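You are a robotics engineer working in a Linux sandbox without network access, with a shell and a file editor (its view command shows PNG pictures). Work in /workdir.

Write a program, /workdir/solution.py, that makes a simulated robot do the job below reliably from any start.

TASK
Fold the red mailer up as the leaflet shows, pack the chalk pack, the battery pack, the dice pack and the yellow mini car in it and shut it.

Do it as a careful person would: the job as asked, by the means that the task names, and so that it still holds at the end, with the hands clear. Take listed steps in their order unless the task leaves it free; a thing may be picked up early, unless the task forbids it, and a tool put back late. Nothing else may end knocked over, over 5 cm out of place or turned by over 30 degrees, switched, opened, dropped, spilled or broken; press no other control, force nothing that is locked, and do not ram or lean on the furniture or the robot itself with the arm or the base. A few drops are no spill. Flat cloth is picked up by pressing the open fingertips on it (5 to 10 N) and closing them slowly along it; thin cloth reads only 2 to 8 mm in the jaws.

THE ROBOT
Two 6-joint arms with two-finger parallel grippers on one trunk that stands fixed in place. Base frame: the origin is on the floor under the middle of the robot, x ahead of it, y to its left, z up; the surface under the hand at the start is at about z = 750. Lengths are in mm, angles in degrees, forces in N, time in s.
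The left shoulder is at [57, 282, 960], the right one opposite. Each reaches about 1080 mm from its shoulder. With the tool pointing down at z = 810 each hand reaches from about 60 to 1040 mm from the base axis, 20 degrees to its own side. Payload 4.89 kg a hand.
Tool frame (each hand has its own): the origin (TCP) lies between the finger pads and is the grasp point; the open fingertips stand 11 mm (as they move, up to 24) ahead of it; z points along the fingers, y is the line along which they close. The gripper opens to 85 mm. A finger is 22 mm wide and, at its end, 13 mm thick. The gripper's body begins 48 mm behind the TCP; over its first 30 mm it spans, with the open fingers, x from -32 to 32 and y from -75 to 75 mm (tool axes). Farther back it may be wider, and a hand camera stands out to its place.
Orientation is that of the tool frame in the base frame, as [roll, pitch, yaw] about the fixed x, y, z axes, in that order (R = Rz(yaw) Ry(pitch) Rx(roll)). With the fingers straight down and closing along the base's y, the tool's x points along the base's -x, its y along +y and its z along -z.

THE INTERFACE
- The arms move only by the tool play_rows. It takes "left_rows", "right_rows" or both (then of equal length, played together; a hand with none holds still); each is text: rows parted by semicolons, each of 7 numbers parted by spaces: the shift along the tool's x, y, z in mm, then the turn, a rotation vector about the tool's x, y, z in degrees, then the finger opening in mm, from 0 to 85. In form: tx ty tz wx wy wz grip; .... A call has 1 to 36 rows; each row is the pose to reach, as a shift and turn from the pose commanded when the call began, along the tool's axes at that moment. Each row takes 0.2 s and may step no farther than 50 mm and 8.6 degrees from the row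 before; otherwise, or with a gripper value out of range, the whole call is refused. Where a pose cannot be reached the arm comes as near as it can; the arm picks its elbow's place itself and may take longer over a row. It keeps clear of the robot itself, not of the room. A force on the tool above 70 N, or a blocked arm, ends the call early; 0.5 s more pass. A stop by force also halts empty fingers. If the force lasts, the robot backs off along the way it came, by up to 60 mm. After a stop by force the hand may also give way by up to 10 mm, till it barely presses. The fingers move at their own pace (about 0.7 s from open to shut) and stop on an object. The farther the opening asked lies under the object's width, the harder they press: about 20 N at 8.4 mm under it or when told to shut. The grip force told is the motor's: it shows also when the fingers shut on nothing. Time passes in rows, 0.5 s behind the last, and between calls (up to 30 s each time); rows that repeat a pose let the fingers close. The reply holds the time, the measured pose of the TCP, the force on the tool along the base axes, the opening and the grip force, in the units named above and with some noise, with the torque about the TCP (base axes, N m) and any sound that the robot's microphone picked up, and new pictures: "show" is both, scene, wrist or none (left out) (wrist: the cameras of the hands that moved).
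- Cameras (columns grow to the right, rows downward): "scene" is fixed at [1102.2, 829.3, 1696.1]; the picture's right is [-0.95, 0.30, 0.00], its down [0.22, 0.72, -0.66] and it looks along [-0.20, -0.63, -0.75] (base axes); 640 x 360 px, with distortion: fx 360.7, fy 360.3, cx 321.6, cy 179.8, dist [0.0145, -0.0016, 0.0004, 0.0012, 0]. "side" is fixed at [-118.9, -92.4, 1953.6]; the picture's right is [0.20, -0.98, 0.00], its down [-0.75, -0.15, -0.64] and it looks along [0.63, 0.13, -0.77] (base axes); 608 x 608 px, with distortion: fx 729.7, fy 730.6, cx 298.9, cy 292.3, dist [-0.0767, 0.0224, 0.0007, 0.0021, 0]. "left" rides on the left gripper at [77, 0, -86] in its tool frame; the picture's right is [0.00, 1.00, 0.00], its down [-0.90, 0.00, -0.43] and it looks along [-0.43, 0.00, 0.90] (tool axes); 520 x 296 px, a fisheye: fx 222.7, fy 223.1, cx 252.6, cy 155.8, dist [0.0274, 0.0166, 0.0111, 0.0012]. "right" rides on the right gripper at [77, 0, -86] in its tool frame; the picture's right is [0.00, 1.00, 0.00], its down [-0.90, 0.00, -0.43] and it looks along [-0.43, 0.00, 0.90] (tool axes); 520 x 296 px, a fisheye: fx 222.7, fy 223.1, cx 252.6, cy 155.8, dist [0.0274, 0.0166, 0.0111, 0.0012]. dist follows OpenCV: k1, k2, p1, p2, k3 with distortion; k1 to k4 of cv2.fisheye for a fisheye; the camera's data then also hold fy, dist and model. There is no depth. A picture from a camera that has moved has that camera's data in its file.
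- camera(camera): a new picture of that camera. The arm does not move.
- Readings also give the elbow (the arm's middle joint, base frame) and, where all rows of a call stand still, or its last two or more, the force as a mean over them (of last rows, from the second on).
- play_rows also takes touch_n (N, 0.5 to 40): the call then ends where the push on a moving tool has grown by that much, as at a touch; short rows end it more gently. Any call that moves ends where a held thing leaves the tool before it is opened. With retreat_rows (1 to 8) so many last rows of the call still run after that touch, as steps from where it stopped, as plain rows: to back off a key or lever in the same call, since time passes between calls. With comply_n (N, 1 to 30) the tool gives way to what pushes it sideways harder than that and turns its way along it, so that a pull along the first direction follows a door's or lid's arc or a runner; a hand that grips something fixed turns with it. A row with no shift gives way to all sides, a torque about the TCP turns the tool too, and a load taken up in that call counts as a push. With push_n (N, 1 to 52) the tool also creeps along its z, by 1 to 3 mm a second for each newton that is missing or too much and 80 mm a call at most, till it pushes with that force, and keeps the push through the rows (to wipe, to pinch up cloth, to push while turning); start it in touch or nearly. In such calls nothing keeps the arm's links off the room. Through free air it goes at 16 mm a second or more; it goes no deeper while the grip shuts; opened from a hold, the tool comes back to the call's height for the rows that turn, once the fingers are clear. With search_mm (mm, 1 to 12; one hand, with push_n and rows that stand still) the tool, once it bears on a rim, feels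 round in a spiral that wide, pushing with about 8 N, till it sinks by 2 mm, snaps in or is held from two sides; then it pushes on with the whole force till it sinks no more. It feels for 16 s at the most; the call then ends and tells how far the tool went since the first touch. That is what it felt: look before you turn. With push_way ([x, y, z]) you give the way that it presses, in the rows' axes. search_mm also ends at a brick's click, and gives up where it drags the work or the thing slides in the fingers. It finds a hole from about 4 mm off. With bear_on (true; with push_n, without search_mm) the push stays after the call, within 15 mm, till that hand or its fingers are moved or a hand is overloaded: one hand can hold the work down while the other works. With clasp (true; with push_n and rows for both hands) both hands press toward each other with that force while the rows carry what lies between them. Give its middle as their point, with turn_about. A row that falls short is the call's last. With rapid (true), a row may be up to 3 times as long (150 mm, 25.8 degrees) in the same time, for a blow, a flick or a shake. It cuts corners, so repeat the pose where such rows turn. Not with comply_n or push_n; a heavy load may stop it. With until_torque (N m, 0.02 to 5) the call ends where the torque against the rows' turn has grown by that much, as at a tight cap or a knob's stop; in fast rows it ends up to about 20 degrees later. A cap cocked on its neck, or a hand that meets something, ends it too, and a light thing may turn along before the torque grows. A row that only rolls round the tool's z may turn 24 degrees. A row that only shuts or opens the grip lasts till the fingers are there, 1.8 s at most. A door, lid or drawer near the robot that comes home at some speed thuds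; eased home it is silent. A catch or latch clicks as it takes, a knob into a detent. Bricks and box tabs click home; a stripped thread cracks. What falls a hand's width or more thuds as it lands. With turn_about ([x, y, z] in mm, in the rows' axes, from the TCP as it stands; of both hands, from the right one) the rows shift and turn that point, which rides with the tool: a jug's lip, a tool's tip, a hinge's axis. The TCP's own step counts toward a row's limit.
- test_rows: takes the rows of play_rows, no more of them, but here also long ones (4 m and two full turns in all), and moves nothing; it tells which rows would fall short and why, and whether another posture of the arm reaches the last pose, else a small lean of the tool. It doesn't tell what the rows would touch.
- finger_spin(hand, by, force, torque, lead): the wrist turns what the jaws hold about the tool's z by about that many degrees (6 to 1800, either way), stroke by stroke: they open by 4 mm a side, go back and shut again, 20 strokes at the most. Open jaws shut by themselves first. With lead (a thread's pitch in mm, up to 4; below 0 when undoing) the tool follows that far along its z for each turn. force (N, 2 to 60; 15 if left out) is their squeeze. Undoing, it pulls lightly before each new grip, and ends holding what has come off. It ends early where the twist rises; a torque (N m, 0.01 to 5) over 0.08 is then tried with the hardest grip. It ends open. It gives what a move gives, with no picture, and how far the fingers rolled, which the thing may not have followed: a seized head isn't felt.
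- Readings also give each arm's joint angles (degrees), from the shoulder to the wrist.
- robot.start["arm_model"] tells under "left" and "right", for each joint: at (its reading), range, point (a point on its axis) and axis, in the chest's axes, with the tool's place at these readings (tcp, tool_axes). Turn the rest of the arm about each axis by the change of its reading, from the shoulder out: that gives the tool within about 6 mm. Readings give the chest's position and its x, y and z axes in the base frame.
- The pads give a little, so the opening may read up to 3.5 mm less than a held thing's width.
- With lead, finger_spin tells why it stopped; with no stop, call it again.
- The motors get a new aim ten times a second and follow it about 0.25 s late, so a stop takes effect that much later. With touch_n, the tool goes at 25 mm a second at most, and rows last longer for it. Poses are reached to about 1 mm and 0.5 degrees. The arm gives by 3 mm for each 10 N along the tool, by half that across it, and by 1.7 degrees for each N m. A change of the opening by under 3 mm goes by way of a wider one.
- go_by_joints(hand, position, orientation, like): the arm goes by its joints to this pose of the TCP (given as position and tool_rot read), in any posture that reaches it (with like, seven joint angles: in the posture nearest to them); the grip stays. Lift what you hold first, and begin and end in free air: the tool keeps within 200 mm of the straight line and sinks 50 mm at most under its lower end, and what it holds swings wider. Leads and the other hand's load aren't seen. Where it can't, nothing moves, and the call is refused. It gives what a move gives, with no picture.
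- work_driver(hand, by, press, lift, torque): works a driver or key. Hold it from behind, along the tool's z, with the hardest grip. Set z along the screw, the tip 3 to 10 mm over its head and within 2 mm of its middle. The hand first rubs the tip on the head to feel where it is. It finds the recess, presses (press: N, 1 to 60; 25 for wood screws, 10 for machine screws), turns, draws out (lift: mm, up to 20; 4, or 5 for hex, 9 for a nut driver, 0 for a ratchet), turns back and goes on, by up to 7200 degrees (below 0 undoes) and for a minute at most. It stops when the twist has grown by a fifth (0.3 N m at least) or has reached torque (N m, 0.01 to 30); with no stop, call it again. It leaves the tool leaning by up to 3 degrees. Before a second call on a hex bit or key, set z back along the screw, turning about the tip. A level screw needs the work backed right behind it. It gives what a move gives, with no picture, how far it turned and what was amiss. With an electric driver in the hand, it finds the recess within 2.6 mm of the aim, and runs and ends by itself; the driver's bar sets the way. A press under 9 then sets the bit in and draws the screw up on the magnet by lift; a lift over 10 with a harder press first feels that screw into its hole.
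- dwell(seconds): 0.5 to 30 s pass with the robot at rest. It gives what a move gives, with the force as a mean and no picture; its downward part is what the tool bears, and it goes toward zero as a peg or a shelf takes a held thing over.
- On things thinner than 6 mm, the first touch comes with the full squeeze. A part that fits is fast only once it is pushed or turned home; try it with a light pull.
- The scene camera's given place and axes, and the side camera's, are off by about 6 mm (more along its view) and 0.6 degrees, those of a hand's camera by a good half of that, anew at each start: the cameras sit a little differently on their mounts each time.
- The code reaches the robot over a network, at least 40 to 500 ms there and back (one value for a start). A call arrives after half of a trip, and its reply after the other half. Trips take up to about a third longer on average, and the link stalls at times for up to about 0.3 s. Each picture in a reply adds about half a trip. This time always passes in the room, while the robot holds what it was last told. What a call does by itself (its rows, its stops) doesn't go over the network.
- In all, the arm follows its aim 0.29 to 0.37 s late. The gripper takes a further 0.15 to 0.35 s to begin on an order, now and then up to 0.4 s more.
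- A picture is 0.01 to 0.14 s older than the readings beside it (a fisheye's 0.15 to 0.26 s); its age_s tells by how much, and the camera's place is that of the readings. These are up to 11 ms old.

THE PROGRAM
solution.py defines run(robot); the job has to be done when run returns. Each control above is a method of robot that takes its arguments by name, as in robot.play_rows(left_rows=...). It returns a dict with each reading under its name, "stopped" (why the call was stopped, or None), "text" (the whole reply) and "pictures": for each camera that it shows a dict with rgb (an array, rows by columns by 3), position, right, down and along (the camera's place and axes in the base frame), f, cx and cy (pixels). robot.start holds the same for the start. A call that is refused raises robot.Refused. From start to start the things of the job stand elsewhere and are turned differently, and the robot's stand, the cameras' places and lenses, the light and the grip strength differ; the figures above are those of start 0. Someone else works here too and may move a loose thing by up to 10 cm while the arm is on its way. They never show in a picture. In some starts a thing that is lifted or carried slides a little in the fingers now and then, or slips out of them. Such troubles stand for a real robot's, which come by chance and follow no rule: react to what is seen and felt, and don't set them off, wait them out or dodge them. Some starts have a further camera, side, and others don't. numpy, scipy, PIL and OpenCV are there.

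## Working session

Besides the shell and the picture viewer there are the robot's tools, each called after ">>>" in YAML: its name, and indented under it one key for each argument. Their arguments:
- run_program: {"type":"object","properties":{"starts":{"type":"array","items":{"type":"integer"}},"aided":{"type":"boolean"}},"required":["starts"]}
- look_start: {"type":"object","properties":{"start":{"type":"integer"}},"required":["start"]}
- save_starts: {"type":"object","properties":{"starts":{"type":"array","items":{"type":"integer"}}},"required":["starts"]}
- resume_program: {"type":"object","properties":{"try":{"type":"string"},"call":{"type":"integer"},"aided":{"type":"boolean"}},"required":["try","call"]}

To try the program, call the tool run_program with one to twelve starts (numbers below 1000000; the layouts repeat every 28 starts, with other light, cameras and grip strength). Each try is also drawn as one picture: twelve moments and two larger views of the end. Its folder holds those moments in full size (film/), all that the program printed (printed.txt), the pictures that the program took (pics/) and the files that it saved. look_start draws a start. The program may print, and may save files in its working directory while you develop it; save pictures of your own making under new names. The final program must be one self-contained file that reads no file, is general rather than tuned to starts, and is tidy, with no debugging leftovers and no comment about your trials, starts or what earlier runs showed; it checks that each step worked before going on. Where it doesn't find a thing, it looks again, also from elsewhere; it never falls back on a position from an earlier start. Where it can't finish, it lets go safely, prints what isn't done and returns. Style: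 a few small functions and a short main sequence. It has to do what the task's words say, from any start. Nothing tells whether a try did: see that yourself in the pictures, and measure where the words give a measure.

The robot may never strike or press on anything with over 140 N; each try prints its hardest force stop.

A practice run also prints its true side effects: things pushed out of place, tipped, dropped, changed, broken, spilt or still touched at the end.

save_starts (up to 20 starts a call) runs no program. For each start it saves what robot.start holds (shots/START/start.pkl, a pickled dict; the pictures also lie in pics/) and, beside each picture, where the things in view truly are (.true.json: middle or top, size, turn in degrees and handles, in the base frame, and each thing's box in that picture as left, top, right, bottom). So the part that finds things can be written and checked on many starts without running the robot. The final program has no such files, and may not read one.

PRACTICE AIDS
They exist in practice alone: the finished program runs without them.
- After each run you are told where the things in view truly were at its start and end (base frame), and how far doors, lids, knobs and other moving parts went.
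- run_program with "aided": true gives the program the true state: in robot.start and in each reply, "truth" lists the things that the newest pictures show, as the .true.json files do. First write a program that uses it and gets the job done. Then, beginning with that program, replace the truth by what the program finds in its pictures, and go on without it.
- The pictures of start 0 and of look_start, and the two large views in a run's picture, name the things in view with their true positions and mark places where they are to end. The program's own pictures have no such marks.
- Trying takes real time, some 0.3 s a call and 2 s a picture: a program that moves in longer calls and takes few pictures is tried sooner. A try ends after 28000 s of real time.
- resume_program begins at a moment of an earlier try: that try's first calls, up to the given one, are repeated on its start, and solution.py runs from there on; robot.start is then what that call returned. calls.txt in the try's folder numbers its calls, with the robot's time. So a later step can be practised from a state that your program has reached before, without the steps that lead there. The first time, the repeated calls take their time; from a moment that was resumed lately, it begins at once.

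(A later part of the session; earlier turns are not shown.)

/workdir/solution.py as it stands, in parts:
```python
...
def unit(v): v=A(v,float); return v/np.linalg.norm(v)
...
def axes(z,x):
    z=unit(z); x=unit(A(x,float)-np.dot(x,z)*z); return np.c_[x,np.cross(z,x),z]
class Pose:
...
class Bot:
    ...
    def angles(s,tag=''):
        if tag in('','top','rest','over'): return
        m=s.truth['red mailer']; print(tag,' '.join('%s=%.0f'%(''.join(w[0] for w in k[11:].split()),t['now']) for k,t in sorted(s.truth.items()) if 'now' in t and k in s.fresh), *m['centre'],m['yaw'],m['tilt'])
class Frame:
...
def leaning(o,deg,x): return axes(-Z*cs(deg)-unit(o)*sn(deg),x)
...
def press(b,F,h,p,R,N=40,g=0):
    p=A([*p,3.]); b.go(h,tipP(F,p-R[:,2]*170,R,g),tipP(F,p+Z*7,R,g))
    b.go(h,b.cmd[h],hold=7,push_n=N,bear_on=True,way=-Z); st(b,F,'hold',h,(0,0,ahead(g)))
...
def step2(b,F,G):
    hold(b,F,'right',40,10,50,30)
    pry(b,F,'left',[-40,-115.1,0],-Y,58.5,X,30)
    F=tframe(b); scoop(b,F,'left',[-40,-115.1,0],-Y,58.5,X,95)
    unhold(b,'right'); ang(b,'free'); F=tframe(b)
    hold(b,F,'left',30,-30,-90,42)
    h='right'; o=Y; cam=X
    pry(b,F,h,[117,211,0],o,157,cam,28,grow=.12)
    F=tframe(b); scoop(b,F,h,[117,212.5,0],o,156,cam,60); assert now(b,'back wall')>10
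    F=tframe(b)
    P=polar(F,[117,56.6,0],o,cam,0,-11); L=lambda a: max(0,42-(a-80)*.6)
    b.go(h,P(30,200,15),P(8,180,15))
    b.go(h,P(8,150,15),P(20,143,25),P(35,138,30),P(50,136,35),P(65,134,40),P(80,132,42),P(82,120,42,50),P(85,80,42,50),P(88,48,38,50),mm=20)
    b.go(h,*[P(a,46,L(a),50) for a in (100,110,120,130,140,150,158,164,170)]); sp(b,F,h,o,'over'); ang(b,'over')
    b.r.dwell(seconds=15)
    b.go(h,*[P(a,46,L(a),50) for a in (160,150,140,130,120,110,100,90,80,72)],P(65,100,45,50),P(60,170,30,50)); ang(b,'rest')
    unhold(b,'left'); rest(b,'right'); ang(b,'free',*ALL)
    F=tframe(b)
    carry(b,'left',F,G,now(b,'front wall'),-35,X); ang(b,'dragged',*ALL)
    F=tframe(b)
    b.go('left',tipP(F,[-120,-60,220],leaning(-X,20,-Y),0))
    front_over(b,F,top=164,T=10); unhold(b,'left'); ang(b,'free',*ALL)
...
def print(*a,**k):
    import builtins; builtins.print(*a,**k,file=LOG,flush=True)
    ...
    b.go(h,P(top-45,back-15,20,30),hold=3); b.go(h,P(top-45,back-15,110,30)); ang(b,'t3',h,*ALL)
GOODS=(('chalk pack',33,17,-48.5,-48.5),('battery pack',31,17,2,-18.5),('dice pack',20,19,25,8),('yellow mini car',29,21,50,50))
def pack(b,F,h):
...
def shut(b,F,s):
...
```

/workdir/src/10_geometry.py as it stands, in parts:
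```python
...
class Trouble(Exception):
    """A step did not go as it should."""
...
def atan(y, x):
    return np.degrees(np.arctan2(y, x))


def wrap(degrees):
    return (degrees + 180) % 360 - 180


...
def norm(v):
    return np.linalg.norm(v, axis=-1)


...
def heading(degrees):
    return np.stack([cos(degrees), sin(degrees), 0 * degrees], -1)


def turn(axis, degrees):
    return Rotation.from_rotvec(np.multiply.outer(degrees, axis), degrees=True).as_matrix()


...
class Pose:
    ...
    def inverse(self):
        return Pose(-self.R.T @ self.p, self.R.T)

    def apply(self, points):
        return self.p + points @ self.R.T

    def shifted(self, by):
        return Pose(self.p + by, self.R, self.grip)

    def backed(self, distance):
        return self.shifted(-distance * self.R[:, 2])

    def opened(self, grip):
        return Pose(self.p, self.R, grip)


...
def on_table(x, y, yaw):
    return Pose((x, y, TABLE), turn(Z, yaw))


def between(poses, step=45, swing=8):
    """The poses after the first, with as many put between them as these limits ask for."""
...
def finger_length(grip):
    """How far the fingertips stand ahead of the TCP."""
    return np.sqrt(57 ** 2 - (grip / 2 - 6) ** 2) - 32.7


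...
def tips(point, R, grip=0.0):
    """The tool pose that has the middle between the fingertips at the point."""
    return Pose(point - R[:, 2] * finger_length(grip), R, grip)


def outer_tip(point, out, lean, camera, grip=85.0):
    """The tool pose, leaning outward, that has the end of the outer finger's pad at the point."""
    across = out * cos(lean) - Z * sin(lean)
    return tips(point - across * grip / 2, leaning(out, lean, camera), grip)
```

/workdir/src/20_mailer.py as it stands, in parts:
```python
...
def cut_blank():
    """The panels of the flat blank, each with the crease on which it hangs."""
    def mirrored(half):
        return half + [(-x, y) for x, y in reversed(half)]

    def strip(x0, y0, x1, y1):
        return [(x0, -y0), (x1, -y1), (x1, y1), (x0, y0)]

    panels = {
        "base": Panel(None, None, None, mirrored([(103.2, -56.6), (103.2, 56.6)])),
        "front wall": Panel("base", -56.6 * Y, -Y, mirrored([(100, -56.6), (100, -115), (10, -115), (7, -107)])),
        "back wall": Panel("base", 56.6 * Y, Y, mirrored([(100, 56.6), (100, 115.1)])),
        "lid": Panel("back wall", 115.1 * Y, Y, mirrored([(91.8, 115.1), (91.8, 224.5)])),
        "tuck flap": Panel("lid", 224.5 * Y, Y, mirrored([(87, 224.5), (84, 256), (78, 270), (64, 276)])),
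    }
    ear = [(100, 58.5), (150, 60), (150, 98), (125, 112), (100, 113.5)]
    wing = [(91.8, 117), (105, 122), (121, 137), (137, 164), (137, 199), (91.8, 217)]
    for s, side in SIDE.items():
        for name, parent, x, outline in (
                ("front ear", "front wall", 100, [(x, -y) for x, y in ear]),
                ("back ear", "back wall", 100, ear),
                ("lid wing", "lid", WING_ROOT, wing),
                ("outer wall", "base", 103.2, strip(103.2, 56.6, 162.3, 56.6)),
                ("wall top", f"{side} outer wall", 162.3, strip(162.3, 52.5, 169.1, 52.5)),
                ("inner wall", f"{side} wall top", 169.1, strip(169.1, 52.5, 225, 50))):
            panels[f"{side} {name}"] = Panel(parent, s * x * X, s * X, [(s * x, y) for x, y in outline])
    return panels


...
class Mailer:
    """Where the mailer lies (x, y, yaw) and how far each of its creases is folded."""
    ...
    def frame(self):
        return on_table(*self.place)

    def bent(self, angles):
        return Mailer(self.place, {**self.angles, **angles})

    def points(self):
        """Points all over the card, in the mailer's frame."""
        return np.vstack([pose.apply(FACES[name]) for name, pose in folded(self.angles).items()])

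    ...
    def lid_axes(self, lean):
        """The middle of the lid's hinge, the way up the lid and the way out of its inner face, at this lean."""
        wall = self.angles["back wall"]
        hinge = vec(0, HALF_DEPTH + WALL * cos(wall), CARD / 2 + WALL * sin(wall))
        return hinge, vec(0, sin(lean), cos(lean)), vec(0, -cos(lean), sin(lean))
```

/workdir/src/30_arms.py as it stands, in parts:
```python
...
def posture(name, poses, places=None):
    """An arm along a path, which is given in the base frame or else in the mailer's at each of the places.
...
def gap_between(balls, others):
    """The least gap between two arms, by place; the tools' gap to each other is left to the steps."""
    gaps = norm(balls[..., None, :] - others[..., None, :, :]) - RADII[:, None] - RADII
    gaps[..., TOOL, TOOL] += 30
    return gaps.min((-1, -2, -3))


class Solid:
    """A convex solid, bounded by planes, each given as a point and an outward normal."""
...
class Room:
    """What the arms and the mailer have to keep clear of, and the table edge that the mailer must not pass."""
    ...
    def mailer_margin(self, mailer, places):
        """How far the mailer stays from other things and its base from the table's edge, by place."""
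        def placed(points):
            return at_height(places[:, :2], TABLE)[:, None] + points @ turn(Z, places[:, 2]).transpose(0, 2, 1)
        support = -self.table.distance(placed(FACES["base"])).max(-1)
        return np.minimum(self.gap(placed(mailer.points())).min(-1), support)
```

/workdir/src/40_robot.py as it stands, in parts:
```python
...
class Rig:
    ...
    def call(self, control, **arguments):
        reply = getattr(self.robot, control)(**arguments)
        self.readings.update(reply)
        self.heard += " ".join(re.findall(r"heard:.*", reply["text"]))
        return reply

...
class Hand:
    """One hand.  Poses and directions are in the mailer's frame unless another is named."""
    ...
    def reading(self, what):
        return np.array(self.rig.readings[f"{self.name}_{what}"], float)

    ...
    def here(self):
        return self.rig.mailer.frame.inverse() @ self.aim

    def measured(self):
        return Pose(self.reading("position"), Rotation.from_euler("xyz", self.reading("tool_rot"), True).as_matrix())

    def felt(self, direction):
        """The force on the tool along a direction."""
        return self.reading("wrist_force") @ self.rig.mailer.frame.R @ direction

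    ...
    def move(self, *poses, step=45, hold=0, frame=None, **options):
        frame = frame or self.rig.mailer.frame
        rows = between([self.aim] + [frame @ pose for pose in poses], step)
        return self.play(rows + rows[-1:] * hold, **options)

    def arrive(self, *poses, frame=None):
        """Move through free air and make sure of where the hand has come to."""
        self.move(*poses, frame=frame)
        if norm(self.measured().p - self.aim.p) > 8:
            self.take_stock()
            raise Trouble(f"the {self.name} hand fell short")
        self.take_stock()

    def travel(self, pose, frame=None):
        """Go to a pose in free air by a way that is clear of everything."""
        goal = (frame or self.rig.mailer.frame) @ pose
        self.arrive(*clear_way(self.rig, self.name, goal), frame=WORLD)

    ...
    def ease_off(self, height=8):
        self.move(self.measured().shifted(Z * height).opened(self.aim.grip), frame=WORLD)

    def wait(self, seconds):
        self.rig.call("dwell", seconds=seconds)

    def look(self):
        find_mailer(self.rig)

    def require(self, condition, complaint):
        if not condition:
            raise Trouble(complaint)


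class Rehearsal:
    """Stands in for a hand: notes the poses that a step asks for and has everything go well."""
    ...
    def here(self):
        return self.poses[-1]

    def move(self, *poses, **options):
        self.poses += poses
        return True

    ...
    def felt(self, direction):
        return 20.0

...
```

```bash
cd /workdir/src
cat > 60_plan.py <<'E'

# ---------------------------------------------------------------- planning

Way = namedtuple("Way", "hand work pin")
Step = namedtuple("Step", "title ways result done")
ENOUGH, PLENTY = 8.0, 40.0


def standing(rig, name):
    return posture(name, [rig.hands[name].aim]).balls


def free_gaps(rig, name, poses):
    """For each pose of a path in free air, the least gap to limits, room, table, mailer and other arm."""
    arm = posture(name, poses)
    balls = arm.balls[0]
    card = cKDTree(rig.mailer.frame.apply(rig.mailer.points())).query(balls)[0]
    gaps = np.min([rig.room.gap(balls), card, balls[..., 2] - TABLE + 10], 0) - RADII
    other = gap_between(balls[:, None], standing(rig, rig.other(name).name))
    return np.min([arm.slack[0], gaps.min(-1), other - 10], 0)


def arched_path(start, goal, bulge, laps):
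    """Poses from start to goal: the wrist bulges out on the way and the tool rolls by so many laps more."""
    def twist(R):
        rest = axes(R[:, 2], X).T @ R
        return atan(rest[1, 0], rest[0, 0])

    roll = wrap(twist(goal.R) - twist(start.R)) + 360 * laps
    first, last = start.backed(WRIST_TO_TCP), goal.backed(WRIST_TO_TCP)
    knots = [(0, 0), *((t, 1) for t in np.linspace(0, 1, 6 + int(abs(roll) / 30))), (1, 0)]
    poses = []
    for t, out in knots:
        R = axes((1 - t) * start.R[:, 2] + t * goal.R[:, 2], X) @ turn(Z, twist(start.R) + t * roll)
        wrist = Pose((1 - t) * first.p + t * last.p + out * bulge, R, start.grip + t * (goal.grip - start.grip))
        poses.append(wrist.backed(-WRIST_TO_TCP))
    return poses


def clear_way(rig, name, goal):
    """The shortest of several arched paths to the goal that keeps clear of everything."""
    start = rig.hands[name].aim
    home = unit((SHOULDER[name] - (start.p + goal.p) / 2) * (1, 1, 0))
    wanted = min(25, *free_gaps(rig, name, [start]), *free_gaps(rig, name, [goal])) - 4
    bulges = [up * Z + back * home for up in (0, 50, 110, 180, 260) for back in (0, 70, 160, -90)]
    best = (-np.inf, None)
    for bulge, laps in itertools.product(sorted(bulges, key=norm), (0, 1, -1)):
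        path = arched_path(start, goal, bulge, laps)
        gap = free_gaps(rig, name, between(path, 30, 20)).min()
        best = max(best, (gap, path), key=lambda pair: pair[0])
        if gap >= wanted:
            break
    if best[0] < min(wanted, 0) - 5:
        raise Trouble(f"no clear way for the {name} hand")
    return best[1]


def viewpoint(target, bearing, tilt, distance):
    """The tool pose whose camera looks at the target from this side, tilt and distance."""
    R = leaning(heading(bearing), tilt - 10, heading(bearing))
    eye = target + distance * (heading(bearing) * sin(tilt) + Z * cos(tilt))
    return Pose(eye - R @ (77, 0, -86), R, 85)


def go_to_first(rig, name, poses, suits=lambda pose: True):
    """Take the hand to the first of the poses that suits and that it can get to."""
    for pose in poses:
        if free_gaps(rig, name, [pose])[0] > 25 and suits(pose):
            try:
                path = clear_way(rig, name, pose)
            except Trouble:
                continue
            rig.hands[name].arrive(*path, frame=WORLD)
            return True
    return False


def watch(rig, name, suits=lambda pose: True):
    """Take the hand to its own side of the mailer, with its camera on it."""
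    target = rig.mailer.frame.apply(vec(0, 30, 40))
    home = SHOULDER[name] - target
    outward = -1 if name == "left" else 1
    views = itertools.product((440, 540, 660), (10, -10, 30, -30, 55, -55, 80, -80), (42, 28, 55))
    return go_to_first(rig, name, (viewpoint(target, atan(home[1], home[0]) + outward * aside, tilt, distance)
                                   for distance, aside, tilt in views), suits)


def make_room(rig, name, path):
    """Get the other hand out of the way of this one's path, which is given in the base frame."""
    other, balls = rig.other(name).name, posture(name, path).balls

    def clear(pose):
        return gap_between(balls, posture(other, [pose]).balls)[0] > 35

    if not clear(rig.hands[other].aim) and not watch(rig, other, clear):
        bearings = vec(0, 30, 60, 90) * (1 if other == "left" else -1)
        parks = [Pose(SHOULDER[other] + 380 * heading(b) + 150 * Z, axes(-Z, -heading(b)), 85) for b in bearings]
        if not go_to_first(rig, other, parks, clear):
            raise Trouble(f"the {other} hand cannot make room")


def rehearse(work, mailer):
    """The poses that tell whether a piece of work fits."""
    hand = Rehearsal()
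    work(hand, mailer)
    kept = hand.poses[:1]
    for pose in hand.poses:
        marks = np.array([(0, 0, -WRIST_TO_TCP), (80, 0, 0)])
        if min(norm(pose.apply(marks) - seen.apply(marks)).max() for seen in kept) > 22:
            kept.append(pose)
    return kept


def rate_ways(room, step, mailer, places):
    """The margin of each way of doing a step, by way and place; it is exact for the best at each place."""
    arms, margins = {}, np.full((len(step.ways), len(places)), -np.inf)

    def arm(name, key, path):
        if (name, id(key)) not in arms:
            held = posture(name, path(), places)
            arms[name, id(key)] = held.balls, room.margin(held)
        return arms[name, id(key)]

    for i, way in enumerate(step.ways):
        worker, margin = arm(way.hand, way.work, lambda: rehearse(way.work, mailer))
        margin = np.minimum(margin, PLENTY)
        if way.pin:
            holder, holder_margin = arm(HANDS[way.hand == HANDS[0]], way.pin, lambda: way.pin)
            margin = np.minimum(margin, holder_margin)
            rivals = (margin > 0) & ((margin > margins.max(0)) | (len(places) == 1))
            margin[rivals] = np.minimum(margin[rivals], gap_between(worker[rivals], holder[rivals, -1:]) + 10)
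        margins[i] = margin
    return margins


def ways_that_fit(rig, step):
    """The ways in which a step can be done where the mailer lies, the roomiest first."""
    margins = rate_ways(rig.room, step, rig.mailer, rig.mailer.place[None])[:, 0]
    return [step.ways[i] for i in np.argsort(-margins, kind="stable") if margins[i] > ENOUGH]


def better_places(rig, steps):
    """Places for the mailer, first those at which the most of the coming steps fit well."""
    x, y, yaw = rig.mailer.place
    grid = itertools.product(np.arange(-360, 361, 20), np.arange(-360, 361, 20), np.arange(-180, 180, 10))
    places = np.array(list(grid), float) + (x, y, yaw)
    score = -norm(places[:, :2] - (x, y)) / 100 - abs(places[:, 2] - yaw) / 30
    live = np.flatnonzero(np.max([norm(places[:, :2] - SHOULDER[name][:2]) for name in HANDS], 0) < 1050)
    fitting, mailer = live[:0], rig.mailer
    for step in steps:
        after = mailer.bent(step.result)
        live = live[np.minimum(*(rig.room.mailer_margin(shape, places[live]) for shape in (mailer, after))) > 15]
        live = np.random.default_rng(0).permutation(live)[:4000]
        margins = rate_ways(rig.room, step, mailer, places[live]).max(0)
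        live, margins = live[margins > 2 * ENOUGH], margins[margins > 2 * ENOUGH]
        if not len(live):
            break
        score[live] += 20 + margins / 2
        fitting, mailer = fitting if len(fitting) else live, after
    return places[fitting[np.argsort(-score[fitting])]]


def slide_plan(rig, place, grips):
    """A hand, a grip and a row of places by which the mailer can be slid to the given one, or None."""
    start = rig.mailer.place
    t = (1 - np.cos(np.linspace(0, np.pi, int(max(norm(place[:2] - start[:2]) / 8, abs(place[2] - start[2]) / 2.5)) + 3))) / 2
    least = min(5, rig.room.mailer_margin(rig.mailer, start[None])[0] - 1)
    for power in (1, 3, 1 / 3):
        track = start + np.c_[t, t, t ** power] * (place - start)
        if rig.room.mailer_margin(rig.mailer, track).min() < least:
            continue
        options = []
        for name, (above, grip) in itertools.product(HANDS, grips):
            path = [on_table(*start) @ above, *(on_table(*at) @ grip for at in track), on_table(*place) @ above]
            options.append((rig.room.margin(posture(name, path))[0], name, path))
        margin, name, path = max(options, key=lambda option: option[0])
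        if margin > ENOUGH:
            return name, path
    return None

E
cat > 70_steps.py <<'E'

# ---------------------------------------------------------------- folding
# A crease springs back by a good third, so each is bent well past square and held there for a while.

def pin(x, y, bearing, lean, camera=None):
    """The poses over and on a spot of the base where the shut fingers hold it down."""
    toward = heading(bearing)
    spot = tips(vec(x, y, CARD + 5 + 7 * sin(lean)), leaning(toward, lean, toward if camera is None else camera))
    return [spot.shifted(Z * 130), spot]


def nip(hand, edge, out, radius, camera):
    """Raise a flat edge a little: press a finger pad against it and lift by friction."""
    def beside(gap, height):
        return outer_tip(edge + gap * out + height * Z, out, 2.5, camera)

    def lifted(angle, squeeze):
        return touch.shifted(Z * (2 + radius * sin(angle)) - out * (squeeze + radius * (1 - cos(angle))))

    hand.travel(beside(8, 75))
    for _ in range(4):
        hand.look()
        hand.arrive(beside(8, 14))
        hand.move(beside(7, 4.5))
        hand.press(4)
        hand.move(*(hand.here.shifted(-out * gone) for gone in range(2, 24, 2)), touch_n=7)
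        touch, squeeze = hand.here, 6.0
        for _ in range(3):
            hand.move(touch.shifted(-out * squeeze), hold=1)
            if hand.felt(out) > 13:
                break
            squeeze += np.clip((15.5 - hand.felt(out)) / 2.2, 1, 4)
        hand.move(*(lifted(angle, squeeze) for angle in np.linspace(200 / radius, 36, 7)))
        caught = hand.felt(out) > 2
        hand.move(lifted(28, .8 * squeeze), lifted(20, .5 * squeeze), lifted(14, -15), lifted(14, -25), beside(15, 55))
        if caught:
            return
    raise Trouble("the edge slips off the finger")


def scoop(hand, edge, out, radius, camera, top):
    """Get a finger under a raised edge and swing it up."""
    def at(angle, clear=0):
        height = radius * np.radians(angle)
        under = np.interp(height, (0, 5, 15, 30, 50), (3, 5, 8, 11, 13)) - clear
        point = edge - out * radius + Z * 3 + (out * cos(angle) + Z * sin(angle)) * (radius - under)
        return outer_tip(point, out, np.interp(height, (0, 15), (15, 30)), camera)

    hand.look()
    hand.arrive(at(0, 12).shifted(Z * 45), at(0, 12).shifted(Z * 8))
    hand.move(at(0, 10), at(0), *(at(angle) for angle in np.linspace(250 / radius, top, 2 + top // 7)))
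    hand.move(*(at(angle) for angle in np.arange(top, .3 * top, -8)), at(.3 * top, 25), at(.3 * top, 35))
    hand.arrive(at(0, 25).shifted(Z * (radius * sin(top / 2) + 25)))


def sweeper(x, out, camera):
    """Poses of the shut fingers behind the front or back wall, by angle and distance from its crease."""
    def at(angle, radius=46, lean=None, aside=0):
        lean = np.clip(42 - .6 * (angle - 80), 0, 42) if lean is None else lean
        point = (x + aside) * X + out * (HALF_DEPTH + radius * cos(angle)) + Z * radius * sin(angle)
        return tips(point + 11 * (out * cos(lean) - Z * sin(lean)), leaning(out, lean, camera))
    return at


def raise_front(hand, mailer, x, camera):
    edge = vec(x, -HALF_DEPTH - WALL, 0)
    if mailer.angles["front wall"] < 9:
        nip(hand, edge, -Y, WALL, camera)
    else:
        hand.travel(outer_tip(edge - 12 * Y + 75 * Z, -Y, 15, camera))
    scoop(hand, edge, -Y, WALL, camera, 95)


def fold_back(hand, mailer, s, camera):
    """Lift the lid by a wing, go under it and sweep the back wall over."""
    at, wing = sweeper(67 * s, Y, camera), 50 * s
    if mailer.angles["back wall"] < 12:
        nip(hand, vec(117 * s, 211, 0), Y, 97, camera)
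        scoop(hand, vec(117 * s, 212.5, 0), Y, 156, camera, 60)
        hand.look()
        hand.require(mailer.angles["back wall"] > 8, "the lid is still flat")
    hand.travel(at(25, 205, 15, wing))
    hand.arrive(at(8, 185, 15, wing))
    under_wing = ((8, 150, 15), (20, 143, 25), (35, 138, 30), (50, 136, 35), (65, 134, 40), (80, 132, 42))
    hand.move(*(at(*spot, wing) for spot in under_wing), at(82, 120, 42), at(85, 80, 42), at(88, 48, 38), step=20)
    hand.move(*(at(angle) for angle in (*range(100, 160, 10), 158, 164, 170)))
    hand.wait(15)
    hand.move(*(at(angle) for angle in range(160, 70, -10)), at(72), at(65, 100, 45), at(50, 150, 30))


def fold_front(hand, mailer, s):
    at = sweeper(45 * s, -Y, s * X)
    hand.travel(at(40, 130))
    hand.look()
    hand.arrive(at(26, 90))
    hand.move(at(22, 50), *(at(angle) for angle in (*range(40, 164, 12), 164)))
    hand.wait(10)
    hand.move(*(at(angle) for angle in (145, 135, 120, 105, 90, 72)), at(60, 115))


def fold_ears(hand, mailer, s):
    """Sweep the two ears of one side in with the shut fingers."""
    R = turn(X, 10) @ leaning(s * X, 40, -Y)
    for end, name in ((-1, "front"), (1, "back")):
        def spot(x, y, z):
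            return tips(vec(s * x, end * y, z), R)

        def at(angle):
            return spot(100 + 34 * cos(angle) + 13 * sin(angle), HALF_DEPTH - 34 * sin(angle) + 13 * cos(angle), 15)

        if mailer.angles[f"{SIDE[s]} {name} ear"] > 70:
            continue
        hand.travel(spot(175, 112, 75))
        hand.look()
        hand.arrive(spot(150, 112, 35))
        hand.move(spot(137, 108, 15), spot(137, 75, 15), *(at(angle) for angle in range(45, 151, 15)), step=25)
        hand.wait(5)
        hand.move(*(at(angle) for angle in range(135, 59, -15)), spot(165, 25, 50), spot(180, 25, 90))


def roll_side(hand, mailer, s):
    """Stand the outer wall up, roll the inner wall over the ears and press its tabs home."""
    def at(x, z, lean=0, grip=0):
        return tips(vec(s * x, 0, z), leaning(s * X, lean, -Y), grip)

    if mailer.angles[f"{SIDE[s]} outer wall"] < 25:
        nip(hand, 225.5 * s * X, s * X, 57, -Y)
        scoop(hand, 225.5 * s * X, s * X, 122, -Y, 90)
    if mailer.angles[f"{SIDE[s]} outer wall"] < 80:
        hand.travel(at(195, 105, 40, 35))
        hand.look()
        hand.arrive(at(185, 70, 45, 35))
        hand.move(at(165, 75, 45, 35), at(125, 80, 45, 35), step=20)
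        hand.move(at(100, 68, 42, 35), at(92, 55, 38, 35), at(90, 40, 20, 35), at(88, 22, 5, 36), at(88, 6, 0, 36), step=8)
    else:
        hand.travel(at(88, 130, 0, 36))
        hand.look()
        hand.move(at(88, 6, 0, 36), step=12)
    hand.move(*(at(105.5 - grip / 2, 6 + .15 * (36 - grip), 0, grip) for grip in range(33, 8, -3)), at(100, 10), hold=6)
    hand.move(at(100, 8, 0, 22), hold=3)
    hand.arrive(at(100, 78, 0, 22))
    hand.grip(0, hold=3)
    hand.move(at(99, 66))
    hand.press(25, rows=9)
    hand.ease_off()
    hand.arrive(at(115, 115))


LID_STOP = 24.0


def lid_stop(s):
    """The poses of a hand that holds the base down while the lid lies against its body."""
    spot = tips(vec(-18 * s, -14, CARD + 8), leaning(Y, LID_STOP, -Y))
    ahead = tips(vec(-18 * s, -25, 130), leaning(Y, 0, -Y))
    return [ahead, tips(vec(-18 * s, -25, 40), leaning(Y, 10, -Y)), spot]


def fold_wing(hand, mailer, s):
    """Push a wing round from behind, then squeeze it against the lid."""
    hinge, up, inside = mailer.lid_axes(LID_STOP)
    R = axes(-s * X * sin(44) - up * cos(44), s * X)

    def at(out, ahead, grip=38, height=55):
        return tips(hinge + s * X * (WING_ROOT + out) + inside * (ahead - grip / 2) + up * height, R, grip)

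    hand.travel(at(95, -25, height=80))
    hand.look()
    hand.arrive(at(60, -28))
    hand.move(at(34, -26), at(34, -12), at(35, 0), at(33, 12), at(25, 24), at(13, 28), at(0, 28), at(-25, 28), step=8)
    hand.move(at(-25, 13, 15), hold=3)
    hand.wait(6)
    hand.move(at(-25, 28), at(40, 28), step=8)
    hand.arrive(at(85, 28, height=85))


def fold_tuck(hand, mailer, x, camera):
    """Pinch the tuck flap and crease it, though not so far that it loses the spring that keeps the lid shut."""
    def at(angle, lean, distance=20, grip=0):
        hinge, up, inside = mailer.lid_axes(lean)
        along = up * cos(angle) + inside * sin(angle)
        return tips(hinge + up * LID + along * distance + x * X, axes(-along, camera), grip)

    hand.travel(at(mailer.angles["tuck flap"], mailer.lid_lean, 85, 40))
    hand.look()
    angle, lean = mailer.angles["tuck flap"], mailer.lid_lean
    hand.arrive(at(angle, lean, 66, 40))
    hand.move(at(angle, lean, 20, 40))
    hand.grip(0, hold=3)
    hand.move(*(at(angle + (110 - angle) * t, lean + (45 - lean) * min(1, 1.5 * t)) for t in np.linspace(0, 1, 16)))
    hand.wait(1)
    hand.move(*(at(110 - 45 * t, 45 - 12 * t) for t in np.linspace(0, 1, 8)))
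    hand.grip(30, hold=3)
    hand.arrive(at(65, 33, 95, 30))


# ---------------------------------------------------------------- packing and shutting

Good = namedtuple("Good", "name size set_down slide_to")
GOODS = (Good("chalk pack", (74, 33, 17), -48.5, -48.5), Good("battery pack", (54, 31, 17), 2, -18.5),
         Good("dice pack", (68, 20, 19), 25, 8), Good("yellow mini car", (68, 29, 21), 50, 50))
BOARD, BITE = 9.0, 5.0


def grasps(good, place):
    """The two grasps across a good that lies on the board."""
    x, y, yaw = place
    return [tips(vec(x, y, TABLE + BOARD + BITE), axes(-Z, s * heading(yaw)), good.size[1] + 20) for s in BOTH]


def put_in(hand, mailer, good):
    """Set a good down in the mailer and shove it, with those before it, toward the left."""
    width = good.size[1]

    def at(x, height, grip=0):
        return tips(vec(x, 2, CARD + BITE + height), axes(-Z, -Y), width).opened(grip)

    hand.travel(at(good.set_down, 125))
    hand.look()
    hand.arrive(at(good.set_down, 70))
    hand.move(at(good.set_down, 30), at(good.set_down, 2), step=15)
    hand.move(at(good.slide_to, 2), at(good.slide_to, .5), step=6)
    hand.grip(width + 4, hold=3)
    hand.move(at(good.slide_to, 30, width + 4), step=10)
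    hand.arrive(at(good.slide_to, 125, width + 4))


def wall_pin(s):
    """The poses of a hand that holds the mailer down by the top of a side wall, clear of the lid."""
    R, across = leaning(s * X, 48, -Y), s * X * cos(48) - Z * sin(48)
    return [tips(vec(s * x, -5, z) + across * 18, R, 36) for x, z in ((125, 130), (100.5, 85), (100.5, 65))]


def shut_lid(hand, mailer, x, camera):
    """Straddle lid and tuck flap: one finger brings the lid down, the other steers the flap behind the wall."""
    def at(gape, back, tuck=None, lean=14, grip=85):
        hinge, up, inside = mailer.lid_axes(90 - gape)
        across = -Y * cos(lean) - Z * sin(lean)
        corner = hinge + up * LID + x * X - inside * CARD / 2
        point = corner - up * back
        point = point + across * min(0, (corner - point) @ across)
        if tuck:
            radius = min(52, back * sin(gape + lean) / max(.01, sin(tuck - gape - lean)))
            grip = (corner + (up * cos(tuck) + inside * sin(tuck)) * radius - point) @ across + 2
        return tips(point + across * grip / 2, leaning(-Y, lean, camera), grip)

    hand.travel(at(100 - mailer.lid_lean + 2 * mailer.lid_lean, 10, lean=0).shifted(Z * 70))
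    hand.look()
    gape = 90 + mailer.lid_lean
    hand.arrive(at(gape + 10, 10, lean=0))
    hand.move(*(at(g, np.interp(g, (45, 90), (48, 10)), lean=np.interp(g, (45, 90), (14, 0)))
                for g in np.linspace(gape, 55, 12)), at(50, 46), at(45, 48), at(40, 48))
    hand.look()
    hand.move(at(38, 48, 80), at(37, 48, 87), at(35, 48, 95), at(33, 48, 101), at(32, 48, 105), hold=2)
    hand.look()
    hand.move(*(at(g, 48, 105) for g in range(30, 19, -2)), at(18, 48, 102))
    hand.look()
    hand.move(*(at(18, 48, grip=grip) for grip in (55, 65, 75, 85)),
              *(at(g, np.interp(g, (0, 18), (30, 48))) for g in (15, 12, 9, 6, 3, 1, 0)))
    hand.press(8)
    hand.look()
    hand.wait(10)
    hand.move(hand.here.shifted(Z * 15), step=3)
    hand.arrive(hand.here.shifted(Z * 90))

E
cat > 80_job.py <<'E'

# ---------------------------------------------------------------- the job

def doing(work, **settings):
    return lambda hand, mailer: work(hand, mailer, **settings)


def ways(*groups):
    """Every way to combine a hand, a piece of work and a pin for the other hand out of each group."""
    return [Way(name, work, held) for works, pins in groups for work in works for held in pins for name in HANDS]


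def at_least(limits):
    return lambda mailer: all(mailer.angles[name] >= limit for name, limit in limits.items())


def side_pins(s):
    bearing = 90 + 90 * s
    return [pin(-55 * s, -13, bearing, 10), pin(-55 * s, -13, bearing, 3), pin(-55 * s, -13, bearing + 40 * s, 14, -s * X)]


def wall_steps():
    front = [([doing(raise_front, x=40 * s, camera=c * X) for c in BOTH],
              [pin(-40 * s, 10, 90 + s * aside, lean) for aside, lean in ((40, 30), (90, 25), (130, 30), (60, 12))])
             for s in BOTH]
    back = [([doing(fold_back, s=s, camera=c * s * X) for c in BOTH],
             [pin(x * s, -30, -90, 42) for x in (30, -20)]) for s in BOTH]
    over = [([doing(fold_front, s=s)], [pin(-50 * s, 22, 90 + 90 * s, lean, -Y) for lean in (20, 30, 12)]) for s in BOTH]
    return [Step("raise the front wall", ways(*front), {"front wall": 50}, at_least({"front wall": 28})),
            Step("fold the back wall", ways(*back), {"back wall": 86, "lid": -18}, at_least({"back wall": 78})),
            Step("fold the front wall", ways(*over), {"front wall": 88}, at_least({"front wall": 78}))]


def side_steps():
    ears, sides, wings = [], [], []
    for s, side in SIDE.items():
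        names = [f"{side} front ear", f"{side} back ear"]
        ears.append(Step(f"fold the {side} ears", ways(([doing(fold_ears, s=s)], side_pins(s))),
                         dict.fromkeys(names, 88), at_least(dict.fromkeys(names, 70))))
        names = [f"{side} outer wall", f"{side} wall top", f"{side} inner wall"]
        sides.append(Step(f"roll the {side} side wall", ways(([doing(roll_side, s=s)], side_pins(s))),
                          dict.fromkeys(names, 90), at_least(dict.fromkeys(names, 84))))
        wings.append(Step(f"fold the {side} lid wing", ways(([doing(fold_wing, s=s)], [lid_stop(s)])),
                          {f"{side} lid wing": 93}, at_least({f"{side} lid wing": 87})))
    return ears + sides[::-1] + wings


def tuck_step():
    groups = [([doing(fold_tuck, x=35 * s, camera=s * X)], [pin(-50 * s, -15, 90 + 90 * s, lean, -Y) for lean in (10, 20)])
              for s in BOTH]
    return Step("crease the tuck flap", ways(*groups), {"tuck flap": 58, "lid": -28}, at_least({"tuck flap": 45}))


def shut_step():
    groups = [([doing(shut_lid, x=x * s, camera=-s * X) for x in (40, 0)], [wall_pin(s)]) for s in BOTH]
    return Step("shut the lid", ways(*groups), {}, at_least({"lid": 85}))


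def front_wall_grips(mailer):
    along = -Y * cos(mailer.angles["front wall"]) + Z * sin(mailer.angles["front wall"])
    grips = [tips(vec(x, -HALF_DEPTH, CARD / 2) + along * 30, axes(-along, c * X)) for x in (-35, 35) for c in BOTH]
    return [(grip.backed(85).opened(30), grip) for grip in grips]


def slide_mailer(rig, steps):
    """Take the mailer by its front wall to where the coming steps fit."""
    grips = front_wall_grips(rig.mailer)
    for place in better_places(rig, steps)[:300]:
        plan = slide_plan(rig, place, grips)
        if plan:
            break
    else:
        raise Trouble("there is no room for it")
    name, (above, *track, away) = plan
    hand = rig.hands[name]
    make_room(rig, name, [above, *track[::4], away])
    hand.travel(above, WORLD)
    hand.move(track[0].opened(30), frame=WORLD)
    hand.grip(0, hold=3)
    hand.move(*(pose.shifted(Z * 1.5) for pose in track), track[-1], frame=WORLD)
    rig.mailer.place = place
    hand.grip(30)
    hand.arrive(away, frame=WORLD)


def survey(rig):
    for name in HANDS:
        watch(rig, name)
    find_mailer(rig)


def perform(rig, way):
    """Pin the mailer down with one hand and do the work with the other."""
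    worker, holder = rig.hands[way.hand], rig.other(way.hand)
    make_room(rig, holder.name, [rig.mailer.frame @ pose for pose in way.pin])
    holder.travel(way.pin[0])
    holder.look()
    holder.arrive(*way.pin[1:])
    holder.press(40, rows=8, keep=True)
    way.work(worker, rig.mailer)
    holder.ease_off()
    holder.arrive(*way.pin[-2::-1])

E
cat > dev.py <<'E'

# ================================================================ development overlay
import builtins, pickle, traceback
np.set_printoptions(precision=1, suppress=True, linewidth=200)
LOG, TR = open('log.txt', 'w'), open('trace.txt', 'w')
def log(*a, **k): builtins.print(*a, **k, file=LOG, flush=True)
TRUTH = {}
_call = Rig.call
NCALL = [0]
def _traced(self, control, **a):
    r = _call(self, control, **a); NCALL[0] += 1
    for t in r.get('truth') or []: TRUTH[t['name']] = t
    if 'left_wrist_force' in r:
        import sys
        f = sys._getframe(1); names = []
        while f:
            if f.f_code.co_name not in ('play', 'move', 'arrive', 'travel', 'grip', 'press', 'wait', 'ease_off'): names.append('%s:%d' % (f.f_code.co_name, f.f_lineno)); break
            f = f.f_back
        F = self.mailer.frame; s = '%d %.0f %s' % (NCALL[0], r['time_s'], names[0])
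        for h in self.hands.values():
            m = F.inverse() @ h.measured(); tip = m.p + m.R[:, 2] * finger_length(min(85, h.opening))
            s += ' %s%s %s F%s g%.1f' % ('*' if h.name + '_rows' in a else '', h.name[0].upper(), tip, F.R.T @ h.reading('wrist_force'), h.opening)
        notes = [l[:160] for l in r['text'].split('\n') if not l.startswith(('time_s', 'left_', 'right_', 'chest', 'stops so', 'hardest')) and 'joints allow' not in l and 'changed by as much' not in l and l.strip()]
        TR.write(re.sub(r' +', ' ', s) + ' ' + ' | '.join(notes) + '\n'); TR.flush()
    return r
Rig.call = _traced
def short(angles): return ' '.join('%s=%.0f' % (''.join(w[0] for w in k.split()), v) for k, v in angles.items() if abs(v) > 1.5)
def true_mailer():
    t = TRUTH['red mailer']
    return Mailer([*t['centre'][:2], t['yaw']], {n: TRUTH['red mailer ' + n]['now'] for n in list(PANELS)[1:] if 'red mailer ' + n in TRUTH})
E
cat > aid.py <<'E'

def find_mailer(rig):
    for c in ('scene', 'side'): rig.call('camera', camera=c)
    m = true_mailer(); rig.mailer.place = m.place; rig.mailer.angles.update(m.angles)
    log('  look', NCALL[0], m.place, 'tilt', TRUTH['red mailer']['tilt'], short(m.angles))
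def crude_room(rig):
    n = unit(vec(1, -1, 0)); b = TRUTH['goods board']; e = heading(-149.); m = np.cross(Z, e); c = vec(927, 179, 750)
    leaflet = Solid((c, e), (c - 420 * e, -e), (c, -m * cos(30) + Z * sin(30)), (c + 230 * m, m), (c + 262 * Z, Z))
    return Room(Solid((n * 184, -n)), Solid((n * 780, -n)), leaflet, (*b['centre'][:2], b['yaw']))
def pack(rig):
    hand = rig.hands['right']
    for good in GOODS:
        find_mailer(rig); t = TRUTH[good.name]
        g = max(grasps(good, (*t['centre'][:2], float(t['yaw']))), key=lambda g: posture('right', [g]).slack.min())
        make_room(rig, 'right', [g, rig.mailer.frame @ tips(vec(0, 0, 100), axes(-Z, -Y))])
        hand.travel(g.shifted(Z * 90), WORLD); hand.move(g, frame=WORLD); hand.move(tips(g.backed(-finger_length(g.grip)).p, g.R, good.size[1]).opened(0), hold=4, frame=WORLD)
        hand.arrive(g.shifted(Z * 120).opened(0), frame=WORLD); put_in(hand, rig.mailer, good)
    survey(rig)
    for good in GOODS: t = TRUTH[good.name]; log(good.name, rig.mailer.frame.inverse().apply(vec(*t['centre'])), wrap(t['yaw'] - rig.mailer.place[2]))
def run(robot):
    rig = Rig(robot)
    for t in robot.start['truth']: TRUTH[t['name']] = t
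    rig.room = crude_room(rig); find_mailer(rig)
    steps = wall_steps() + side_steps() + [tuck_step(), shut_step()]
    try:
        survey(rig)
        for i, step in enumerate(steps):
            if step.title == 'shut the lid': pack(rig)
            for attempt in range(2):
                fit = ways_that_fit(rig, step)
                if not fit: slide_mailer(rig, steps[i:]); log('slid to', rig.mailer.place); survey(rig); fit = ways_that_fit(rig, step)
                log(step.title, 'way', step.ways.index(fit[0]), fit[0].hand, 'call', NCALL[0], 't', rig.readings['time_s']); rig.heard = ''
                perform(rig, fit[0]); survey(rig); log('  done' if step.done(rig.mailer) else '  NOT DONE', rig.heard)
                if step.done(rig.mailer): break
    except Exception: log(traceback.format_exc())
E
cat > mk.sh <<'E'
#!/bin/bash
cd /workdir/src; cat [1-9]*.py "$@" > ../solution.py; python3 -m py_compile ../solution.py && echo ok $(wc -l < ../solution.py)
E
chmod +x mk.sh; ./mk.sh dev.py aid.py
cat > fake.py <<'E'
# kinematic stand-in for the robot: checks the program's logic offline
import pickle,json,glob,numpy as np
from scipy.spatial.transform import Rotation as Rot
def truth(s):
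    T={}
    for f in glob.glob(f'/workdir/shots/{s}/pics/*true.json'):
        for t in json.load(open(f))['things']: T[t['name']]=t
    return T
class Fake:
    class Refused(Exception): pass
    def __init__(s,n):
        s.start=pickle.load(open(f'/workdir/shots/{n}/start.pkl','rb')); s.start['truth']=list(truth(n).values()); s.s={k:v for k,v in s.start.items() if k not in('truth',)}; s.s['text']=''; s.s['stopped']=None
    def play_rows(s,**a):
        for h in('left','right'):
            if h+'_rows' in a:
                rows=np.array([[float(v) for v in r.split()] for r in a[h+'_rows'].split(';')]); assert len(rows)<=36
                Rs=Rot.from_rotvec(np.vstack([[0,0,0],rows[:,3:6]]),degrees=True); assert np.degrees((Rs[:-1].inv()*Rs[1:]).magnitude()).max()<8.6
                assert np.linalg.norm(np.diff(np.vstack([[0,0,0],rows[:,:3]]),axis=0),axis=1).max()<50
                R=Rot.from_euler('xyz',s.s[h+'_tool_rot'],True); r=rows[3 if 'touch_n' in a and len(rows)>3 else -1]
                s.s[h+'_position']=np.array(s.s[h+'_position'])+R.apply(r[:3]); s.s[h+'_tool_rot']=(R*Rot.from_rotvec(r[3:6],degrees=True)).as_euler('xyz',True); s.s[h+'_opening']=r[6]
                s.s['time_s']+=.2*len(rows)+.8
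        return dict(s.s)
    def dwell(s,seconds): s.s['time_s']+=seconds; return dict(s.s)
    def camera(s,camera): return dict(s.s)
E
cat > /tmp/t.py <<'E'
import sys,time; sys.path[:0]=['/workdir','/workdir/src']
import solution as S, fake
S.find_mailer=lambda rig: None if rig.mailer.place.any() else setattr(rig.mailer,'place',S.true_mailer().place)
S.Hand.felt=lambda s,d:20.; S.Hand.require=lambda *a:None
p=S.perform
def perform(rig,way):
    p(rig,way)
    for st in STEPS:
        if any(w is way for w in st.ways): rig.mailer.angles.update(st.result)
STEPS=[]; St=S.Step
def mk(*a): s=St(*a); STEPS.append(s); return s
S.Step=mk; S.perform=perform
t=time.time(); S.run(fake.Fake(19)); print(time.time()-t)
E
cd /tmp; python3 t.py; cat log.txt
```

```text
ok 1098
0.2542836666107178
raise the front wall way 16 left call 2 t 7.6
Traceback (most recent call last):
  File "/workdir/solution.py", line 1096, in run
    perform(rig, fit[0]); survey(rig); log('  done' if step.done(rig.mailer) else '  NOT DONE', rig.heard)
    ~~~~~~~^^^^^^^^^^^^^
  File "/tmp/t.py", line 7, in perform
    p(rig,way)
    ~^^^^^^^^^
  File "/workdir/solution.py", line 1030, in perform
    way.work(worker, rig.mailer)
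    ~~~~~~~~^^^^^^^^^^^^^^^^^^^^
  File "/workdir/solution.py", line 935, in <lambda>
    return lambda hand, mailer: work(hand, mailer, **settings)
                                ~~~~^^^^^^^^^^^^^^^^^^^^^^^^^^
  File "/workdir/solution.py", line 736, in raise_front
    scoop(hand, edge, -Y, WALL, camera, 95)
    ~~~~~^^^^^^^^^^^^^^^^^^^^^^^^^^^^^^^^^^
  File "/workdir/solution.py", line 715, in scoop
    hand.arrive(at(0, 12).shifted(Z * 45), at(0, 12).shifted(Z * 8))
    ~~~~~~~~~~~^^^^^^^^^^^^^^^^^^^^^^^^^^^^^^^^^^^^^^^^^^^^^^^^^^^^^
  File "/workdir/solution.py", line 430, in arrive
    raise Trouble(f"the {self.name} hand fell short")
solution.Trouble: the left hand fell short
```

```bash
cd /workdir/src; python3 - <<'E'
s=open('fake.py').read()
s=s.replace("        return dict(s.s)\n    def dwell","        return dict(s.s,stopped='touch' if 'touch_n' in a else None)\n    def dwell")
open('fake.py','w').write(s)
E
cd /tmp; python3 t.py; cat log.txt
```

```text
54.0883674621582
raise the front wall way 16 left call 2 t 7.6
  done 
fold the back wall way 1 right call 21 t 50.4
  done 
slid to [ 665.  150. -126.]
fold the front wall way 1 right call 54 t 140.0
  done 
fold the right ears way 1 right call 66 t 177.20000000000002
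  done 
fold the left ears way 0 left call 83 t 226.59999999999994
  done 
roll the left side wall way 0 left call 100 t 271.19999999999993
  done 
roll the right side wall way 1 right call 131 t 334.39999999999986
  done 
fold the right lid wing way 1 right call 162 t 403.1999999999998
  done 
slid to [ 505.  110. -126.]
fold the left lid wing way 0 left call 184 t 461.59999999999985
  done 
crease the tuck flap way 4 left call 198 t 503.19999999999993
  done 
chalk pack [279.5 214.2  17. ] 178.0
battery pack [281.2 143.7  17. ] -176.0
dice pack [281.5  73.5  18. ] -170.0
yellow mini car [278.3 283.8  19. ] 175.0
shut the lid way 5 right call 261 t 643.5999999999999
  NOT DONE 
shut the lid way 5 right call 278 t 691.1999999999998
  NOT DONE 
```

>>> run_program:
  starts: [19,47]
  aided: true

```text
start 19: the program ran to its end; ended at 45 s after 31 calls; force stops 0; side effects: none; picture: runs/039_start19/film.png
truly, at the start (base frame, mm): red mailer middle [685.0, 70.0, 751.0], turned -166.0 degrees; chalk pack middle [514.0, -242.0, 767.0], turned 52.0 degrees; red mailer inside top [686.0, 66.0, 753.0], turned -166.0 degrees; battery pack middle [456.0, -202.0, 767.0], turned 58.0 degrees; dice pack middle [399.0, -161.0, 768.0], turned 64.0 degrees; yellow mini car middle [571.0, -282.0, 769.0], turned 49.0 degrees; goods board middle [485.0, -222.0, 754.0], turned 55.0 degrees; red mailer right front ear middle [544.0, 123.0, 751.0], turned to -0.0 degrees (shut 90.0, open 0.0); red mailer right outer wall middle [556.0, 39.0, 751.0], turned to -0.0 degrees (shut 90.0, open 0.0); red mailer right wall top middle [524.0, 31.0, 751.0], turned to 0.0 degrees (shut 90.0, open 0.0); red mailer right inner wall middle [493.0, 24.0, 751.0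], turned to 0.0 degrees (shut 90.0, open 0.0); red mailer right lid wing middle [615.0, -123.0, 751.0], turned to 0.0 degrees (shut 90.0, open 0.0); red mailer front wall middle [665.0, 154.0, 751.0], turned to 0.0 degrees (shut 90.0, open 0.0); red mailer right back ear middle [584.0, -41.0, 751.0], turned to 0.0 degrees (shut 90.0, open 0.0); red mailer back wall middle [706.0, -13.0, 751.0], turned to -0.0 degrees (shut 90.0, open 0.0); red mailer tuck flap middle [745.0, -174.0, 751.0], turned to -0.0 degrees (shut 90.0, open 0.0)
truly, at the end (base frame, mm): red mailer middle [686.0, 69.0, 752.0], turned -167.0 degrees; chalk pack middle [514.0, -242.0, 767.0], turned 52.0 degrees; red mailer inside top [687.0, 65.0, 753.0], turned -167.0 degrees; battery pack middle [456.0, -202.0, 767.0], turned 58.0 degrees; dice pack middle [399.0, -161.0, 768.0], turned 64.0 degrees; yellow mini car middle [571.0, -282.0, 769.0], turned 49.0 degrees; red mailer front wall middle [668.0, 144.0, 772.0], turned to 45.4 degrees (shut 90.0, open 0.0); red mailer left front ear middle [790.0, 171.0, 772.0], turned to -0.0 degrees (shut 90.0, open 0.0); red mailer left outer wall middle [815.0, 99.0, 752.0], turned to 0.0 degrees (shut 90.0, open 0.0); red mailer back wall middle [705.0, -15.0, 752.0], turned to 0.0 degrees (shut 90.0, open 0.0); red mailer right outer wall middle [556.0, 39.0, 752.0], turned to 0.1 degrees (shut 90.0, open 0.0); red mailer right front ear middle [547.0, 115.0, 772.0], turned to 0.0 degrees (shut 90.0, open 0.0); red mailer left wall top middle [847.0, 106.0, 752.0], turned to -0.0 degrees (shut 90.0, open 0.0); red mailer right back ear middle [583.0, -42.0, 752.0], turned to 0.0 degrees (shut 90.0, open 0.0); red mailer right wall top middle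 [524.0, 31.0, 752.0], turned to -0.0 degrees (shut 90.0, open 0.0); red mailer left inner wall middle [879.0, 114.0, 752.0], turned to -0.0 degrees (shut 90.0, open 0.0)
truly, parts that move: red mailer right front ear turns from 90 (shut) to 0 (open) degrees: -0 at the start, -0 to -0 on the way, 0 at the end; red mailer right outer wall turns from 90 (shut) to 0 (open) degrees: -0 at the start, -0 to 0.1 on the way, 0.1 at the end; red mailer right wall top turns from 90 (shut) to 0 (open) degrees: 0 at the start, 0 to 0 on the way, -0 at the end; red mailer right inner wall turns from 90 (shut) to 0 (open) degrees: 0 at the start, 0 to 0 on the way, -0 at the end; red mailer right lid wing turns from 90 (shut) to 0 (open) degrees: 0 at the start, 0 to 0 on the way, 0 at the end; red mailer front wall turns from 90 (shut) to 0 (open) degrees: 0 at the start, 0 to 92.4 on the way, 45.4 at the end; red mailer right back ear turns from 90 (shut) to 0 (open) degrees: 0 at the start, 0 to 0 on the way, 0 at the end; red mailer back wall turns from 90 (shut) to 0 (open) degrees: -0 at the start, -0 to -0 on the way, 0 at the end

start 47: the program ran to its end; ended at 51 s after 29 calls; force stops 0; side effects: none; picture: runs/039_start47/film.png
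truly, at the start (base frame, mm): red mailer middle [685.0, 70.0, 751.0], turned -166.0 degrees; chalk pack middle [514.0, -242.0, 767.0], turned 52.0 degrees; red mailer inside top [686.0, 66.0, 753.0], turned -166.0 degrees; battery pack middle [456.0, -202.0, 767.0], turned 58.0 degrees; dice pack middle [399.0, -162.0, 768.0], turned 64.0 degrees; yellow mini car middle [571.0, -282.0, 769.0], turned 49.0 degrees; red mailer right front ear middle [544.0, 123.0, 751.0], turned to -0.0 degrees (shut 90.0, open 0.0); red mailer right outer wall middle [556.0, 39.0, 751.0], turned to -0.0 degrees (shut 90.0, open 0.0); red mailer right wall top middle [524.0, 31.0, 751.0], turned to 0.0 degrees (shut 90.0, open 0.0); red mailer right inner wall middle [493.0, 23.0, 751.0], turned to 0.0 degrees (shut 90.0, open 0.0); red mailer front wall middle [665.0, 154.0, 751.0], turned to 0.0 degrees (shut 90.0, open 0.0); goods board middle [485.0, -222.0, 754.0], turned 55.0 degrees; red mailer tuck flap middle [745.0, -174.0, 751.0], turned to -0.0 degrees (shut 90.0, open 0.0); red mailer right back ear middle [584.0, -42.0, 751.0], turned to 0.0 degrees (shut 90.0, open 0.0); red mailer right lid wing middle [615.0, -123.0, 751.0], turned to 0.0 degrees (shut 90.0, open 0.0); red mailer back wall middle [706.0, -14.0, 751.0], turned to -0.0 degrees (shut 90.0, open 0.0)
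truly, at the end (base frame, mm): red mailer middle [686.0, 68.0, 752.0], turned -167.0 degrees; chalk pack middle [514.0, -242.0, 767.0], turned 52.0 degrees; red mailer inside top [687.0, 65.0, 753.0], turned -167.0 degrees; battery pack middle [456.0, -202.0, 767.0], turned 58.0 degrees; dice pack middle [399.0, -162.0, 768.0], turned 64.0 degrees; yellow mini car middle [571.0, -282.0, 769.0], turned 49.0 degrees; red mailer front wall middle [668.0, 143.0, 773.0], turned to 47.4 degrees (shut 90.0, open 0.0); red mailer left front ear middle [790.0, 170.0, 772.0], turned to -0.0 degrees (shut 90.0, open 0.0); red mailer left outer wall middle [815.0, 99.0, 752.0], turned to 0.0 degrees (shut 90.0, open 0.0); red mailer back wall middle [705.0, -16.0, 752.0], turned to 0.0 degrees (shut 90.0, open 0.0); red mailer right outer wall middle [556.0, 38.0, 752.0], turned to 0.1 degrees (shut 90.0, open 0.0); red mailer right front ear middle [547.0, 114.0, 772.0], turned to 0.0 degrees (shut 90.0, open 0.0); red mailer left wall top middle [847.0, 106.0, 752.0], turned to 0.0 degrees (shut 90.0, open 0.0); red mailer right back ear middle [583.0, -43.0, 752.0], turned to 0.0 degrees (shut 90.0, open 0.0); red mailer right wall top middle [524.0, 31.0, 752.0], turned to -0.0 degrees (shut 90.0, open 0.0); red mailer left inner wall middle [879.0, 114.0, 752.0], turned to -0.0 degrees (shut 90.0, open 0.0)
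truly, parts that move: red mailer right front ear turns from 90 (shut) to 0 (open) degrees: -0 at the start, -0 to -0 on the way, 0 at the end; red mailer right outer wall turns from 90 (shut) to 0 (open) degrees: -0 at the start, -0 to 0.1 on the way, 0.1 at the end; red mailer right wall top turns from 90 (shut) to 0 (open) degrees: 0 at the start, 0 to 0 on the way, -0 at the end; red mailer right inner wall turns from 90 (shut) to 0 (open) degrees: 0 at the start, 0 to 0 on the way, -0 at the end; red mailer front wall turns from 90 (shut) to 0 (open) degrees: 0 at the start, 0 to 95.1 on the way, 47.4 at the end; red mailer tuck flap turns from 90 (shut) to 0 (open) degrees: -0 at the start, -0 to -0 on the way, -0 at the end; red mailer right back ear turns from 90 (shut) to 0 (open) degrees: 0 at the start, 0 to 0 on the way, 0 at the end; red mailer right lid wing turns from 90 (shut) to 0 (open) degrees: 0 at the start, 0 to 0 on the way, 0 at the end
```

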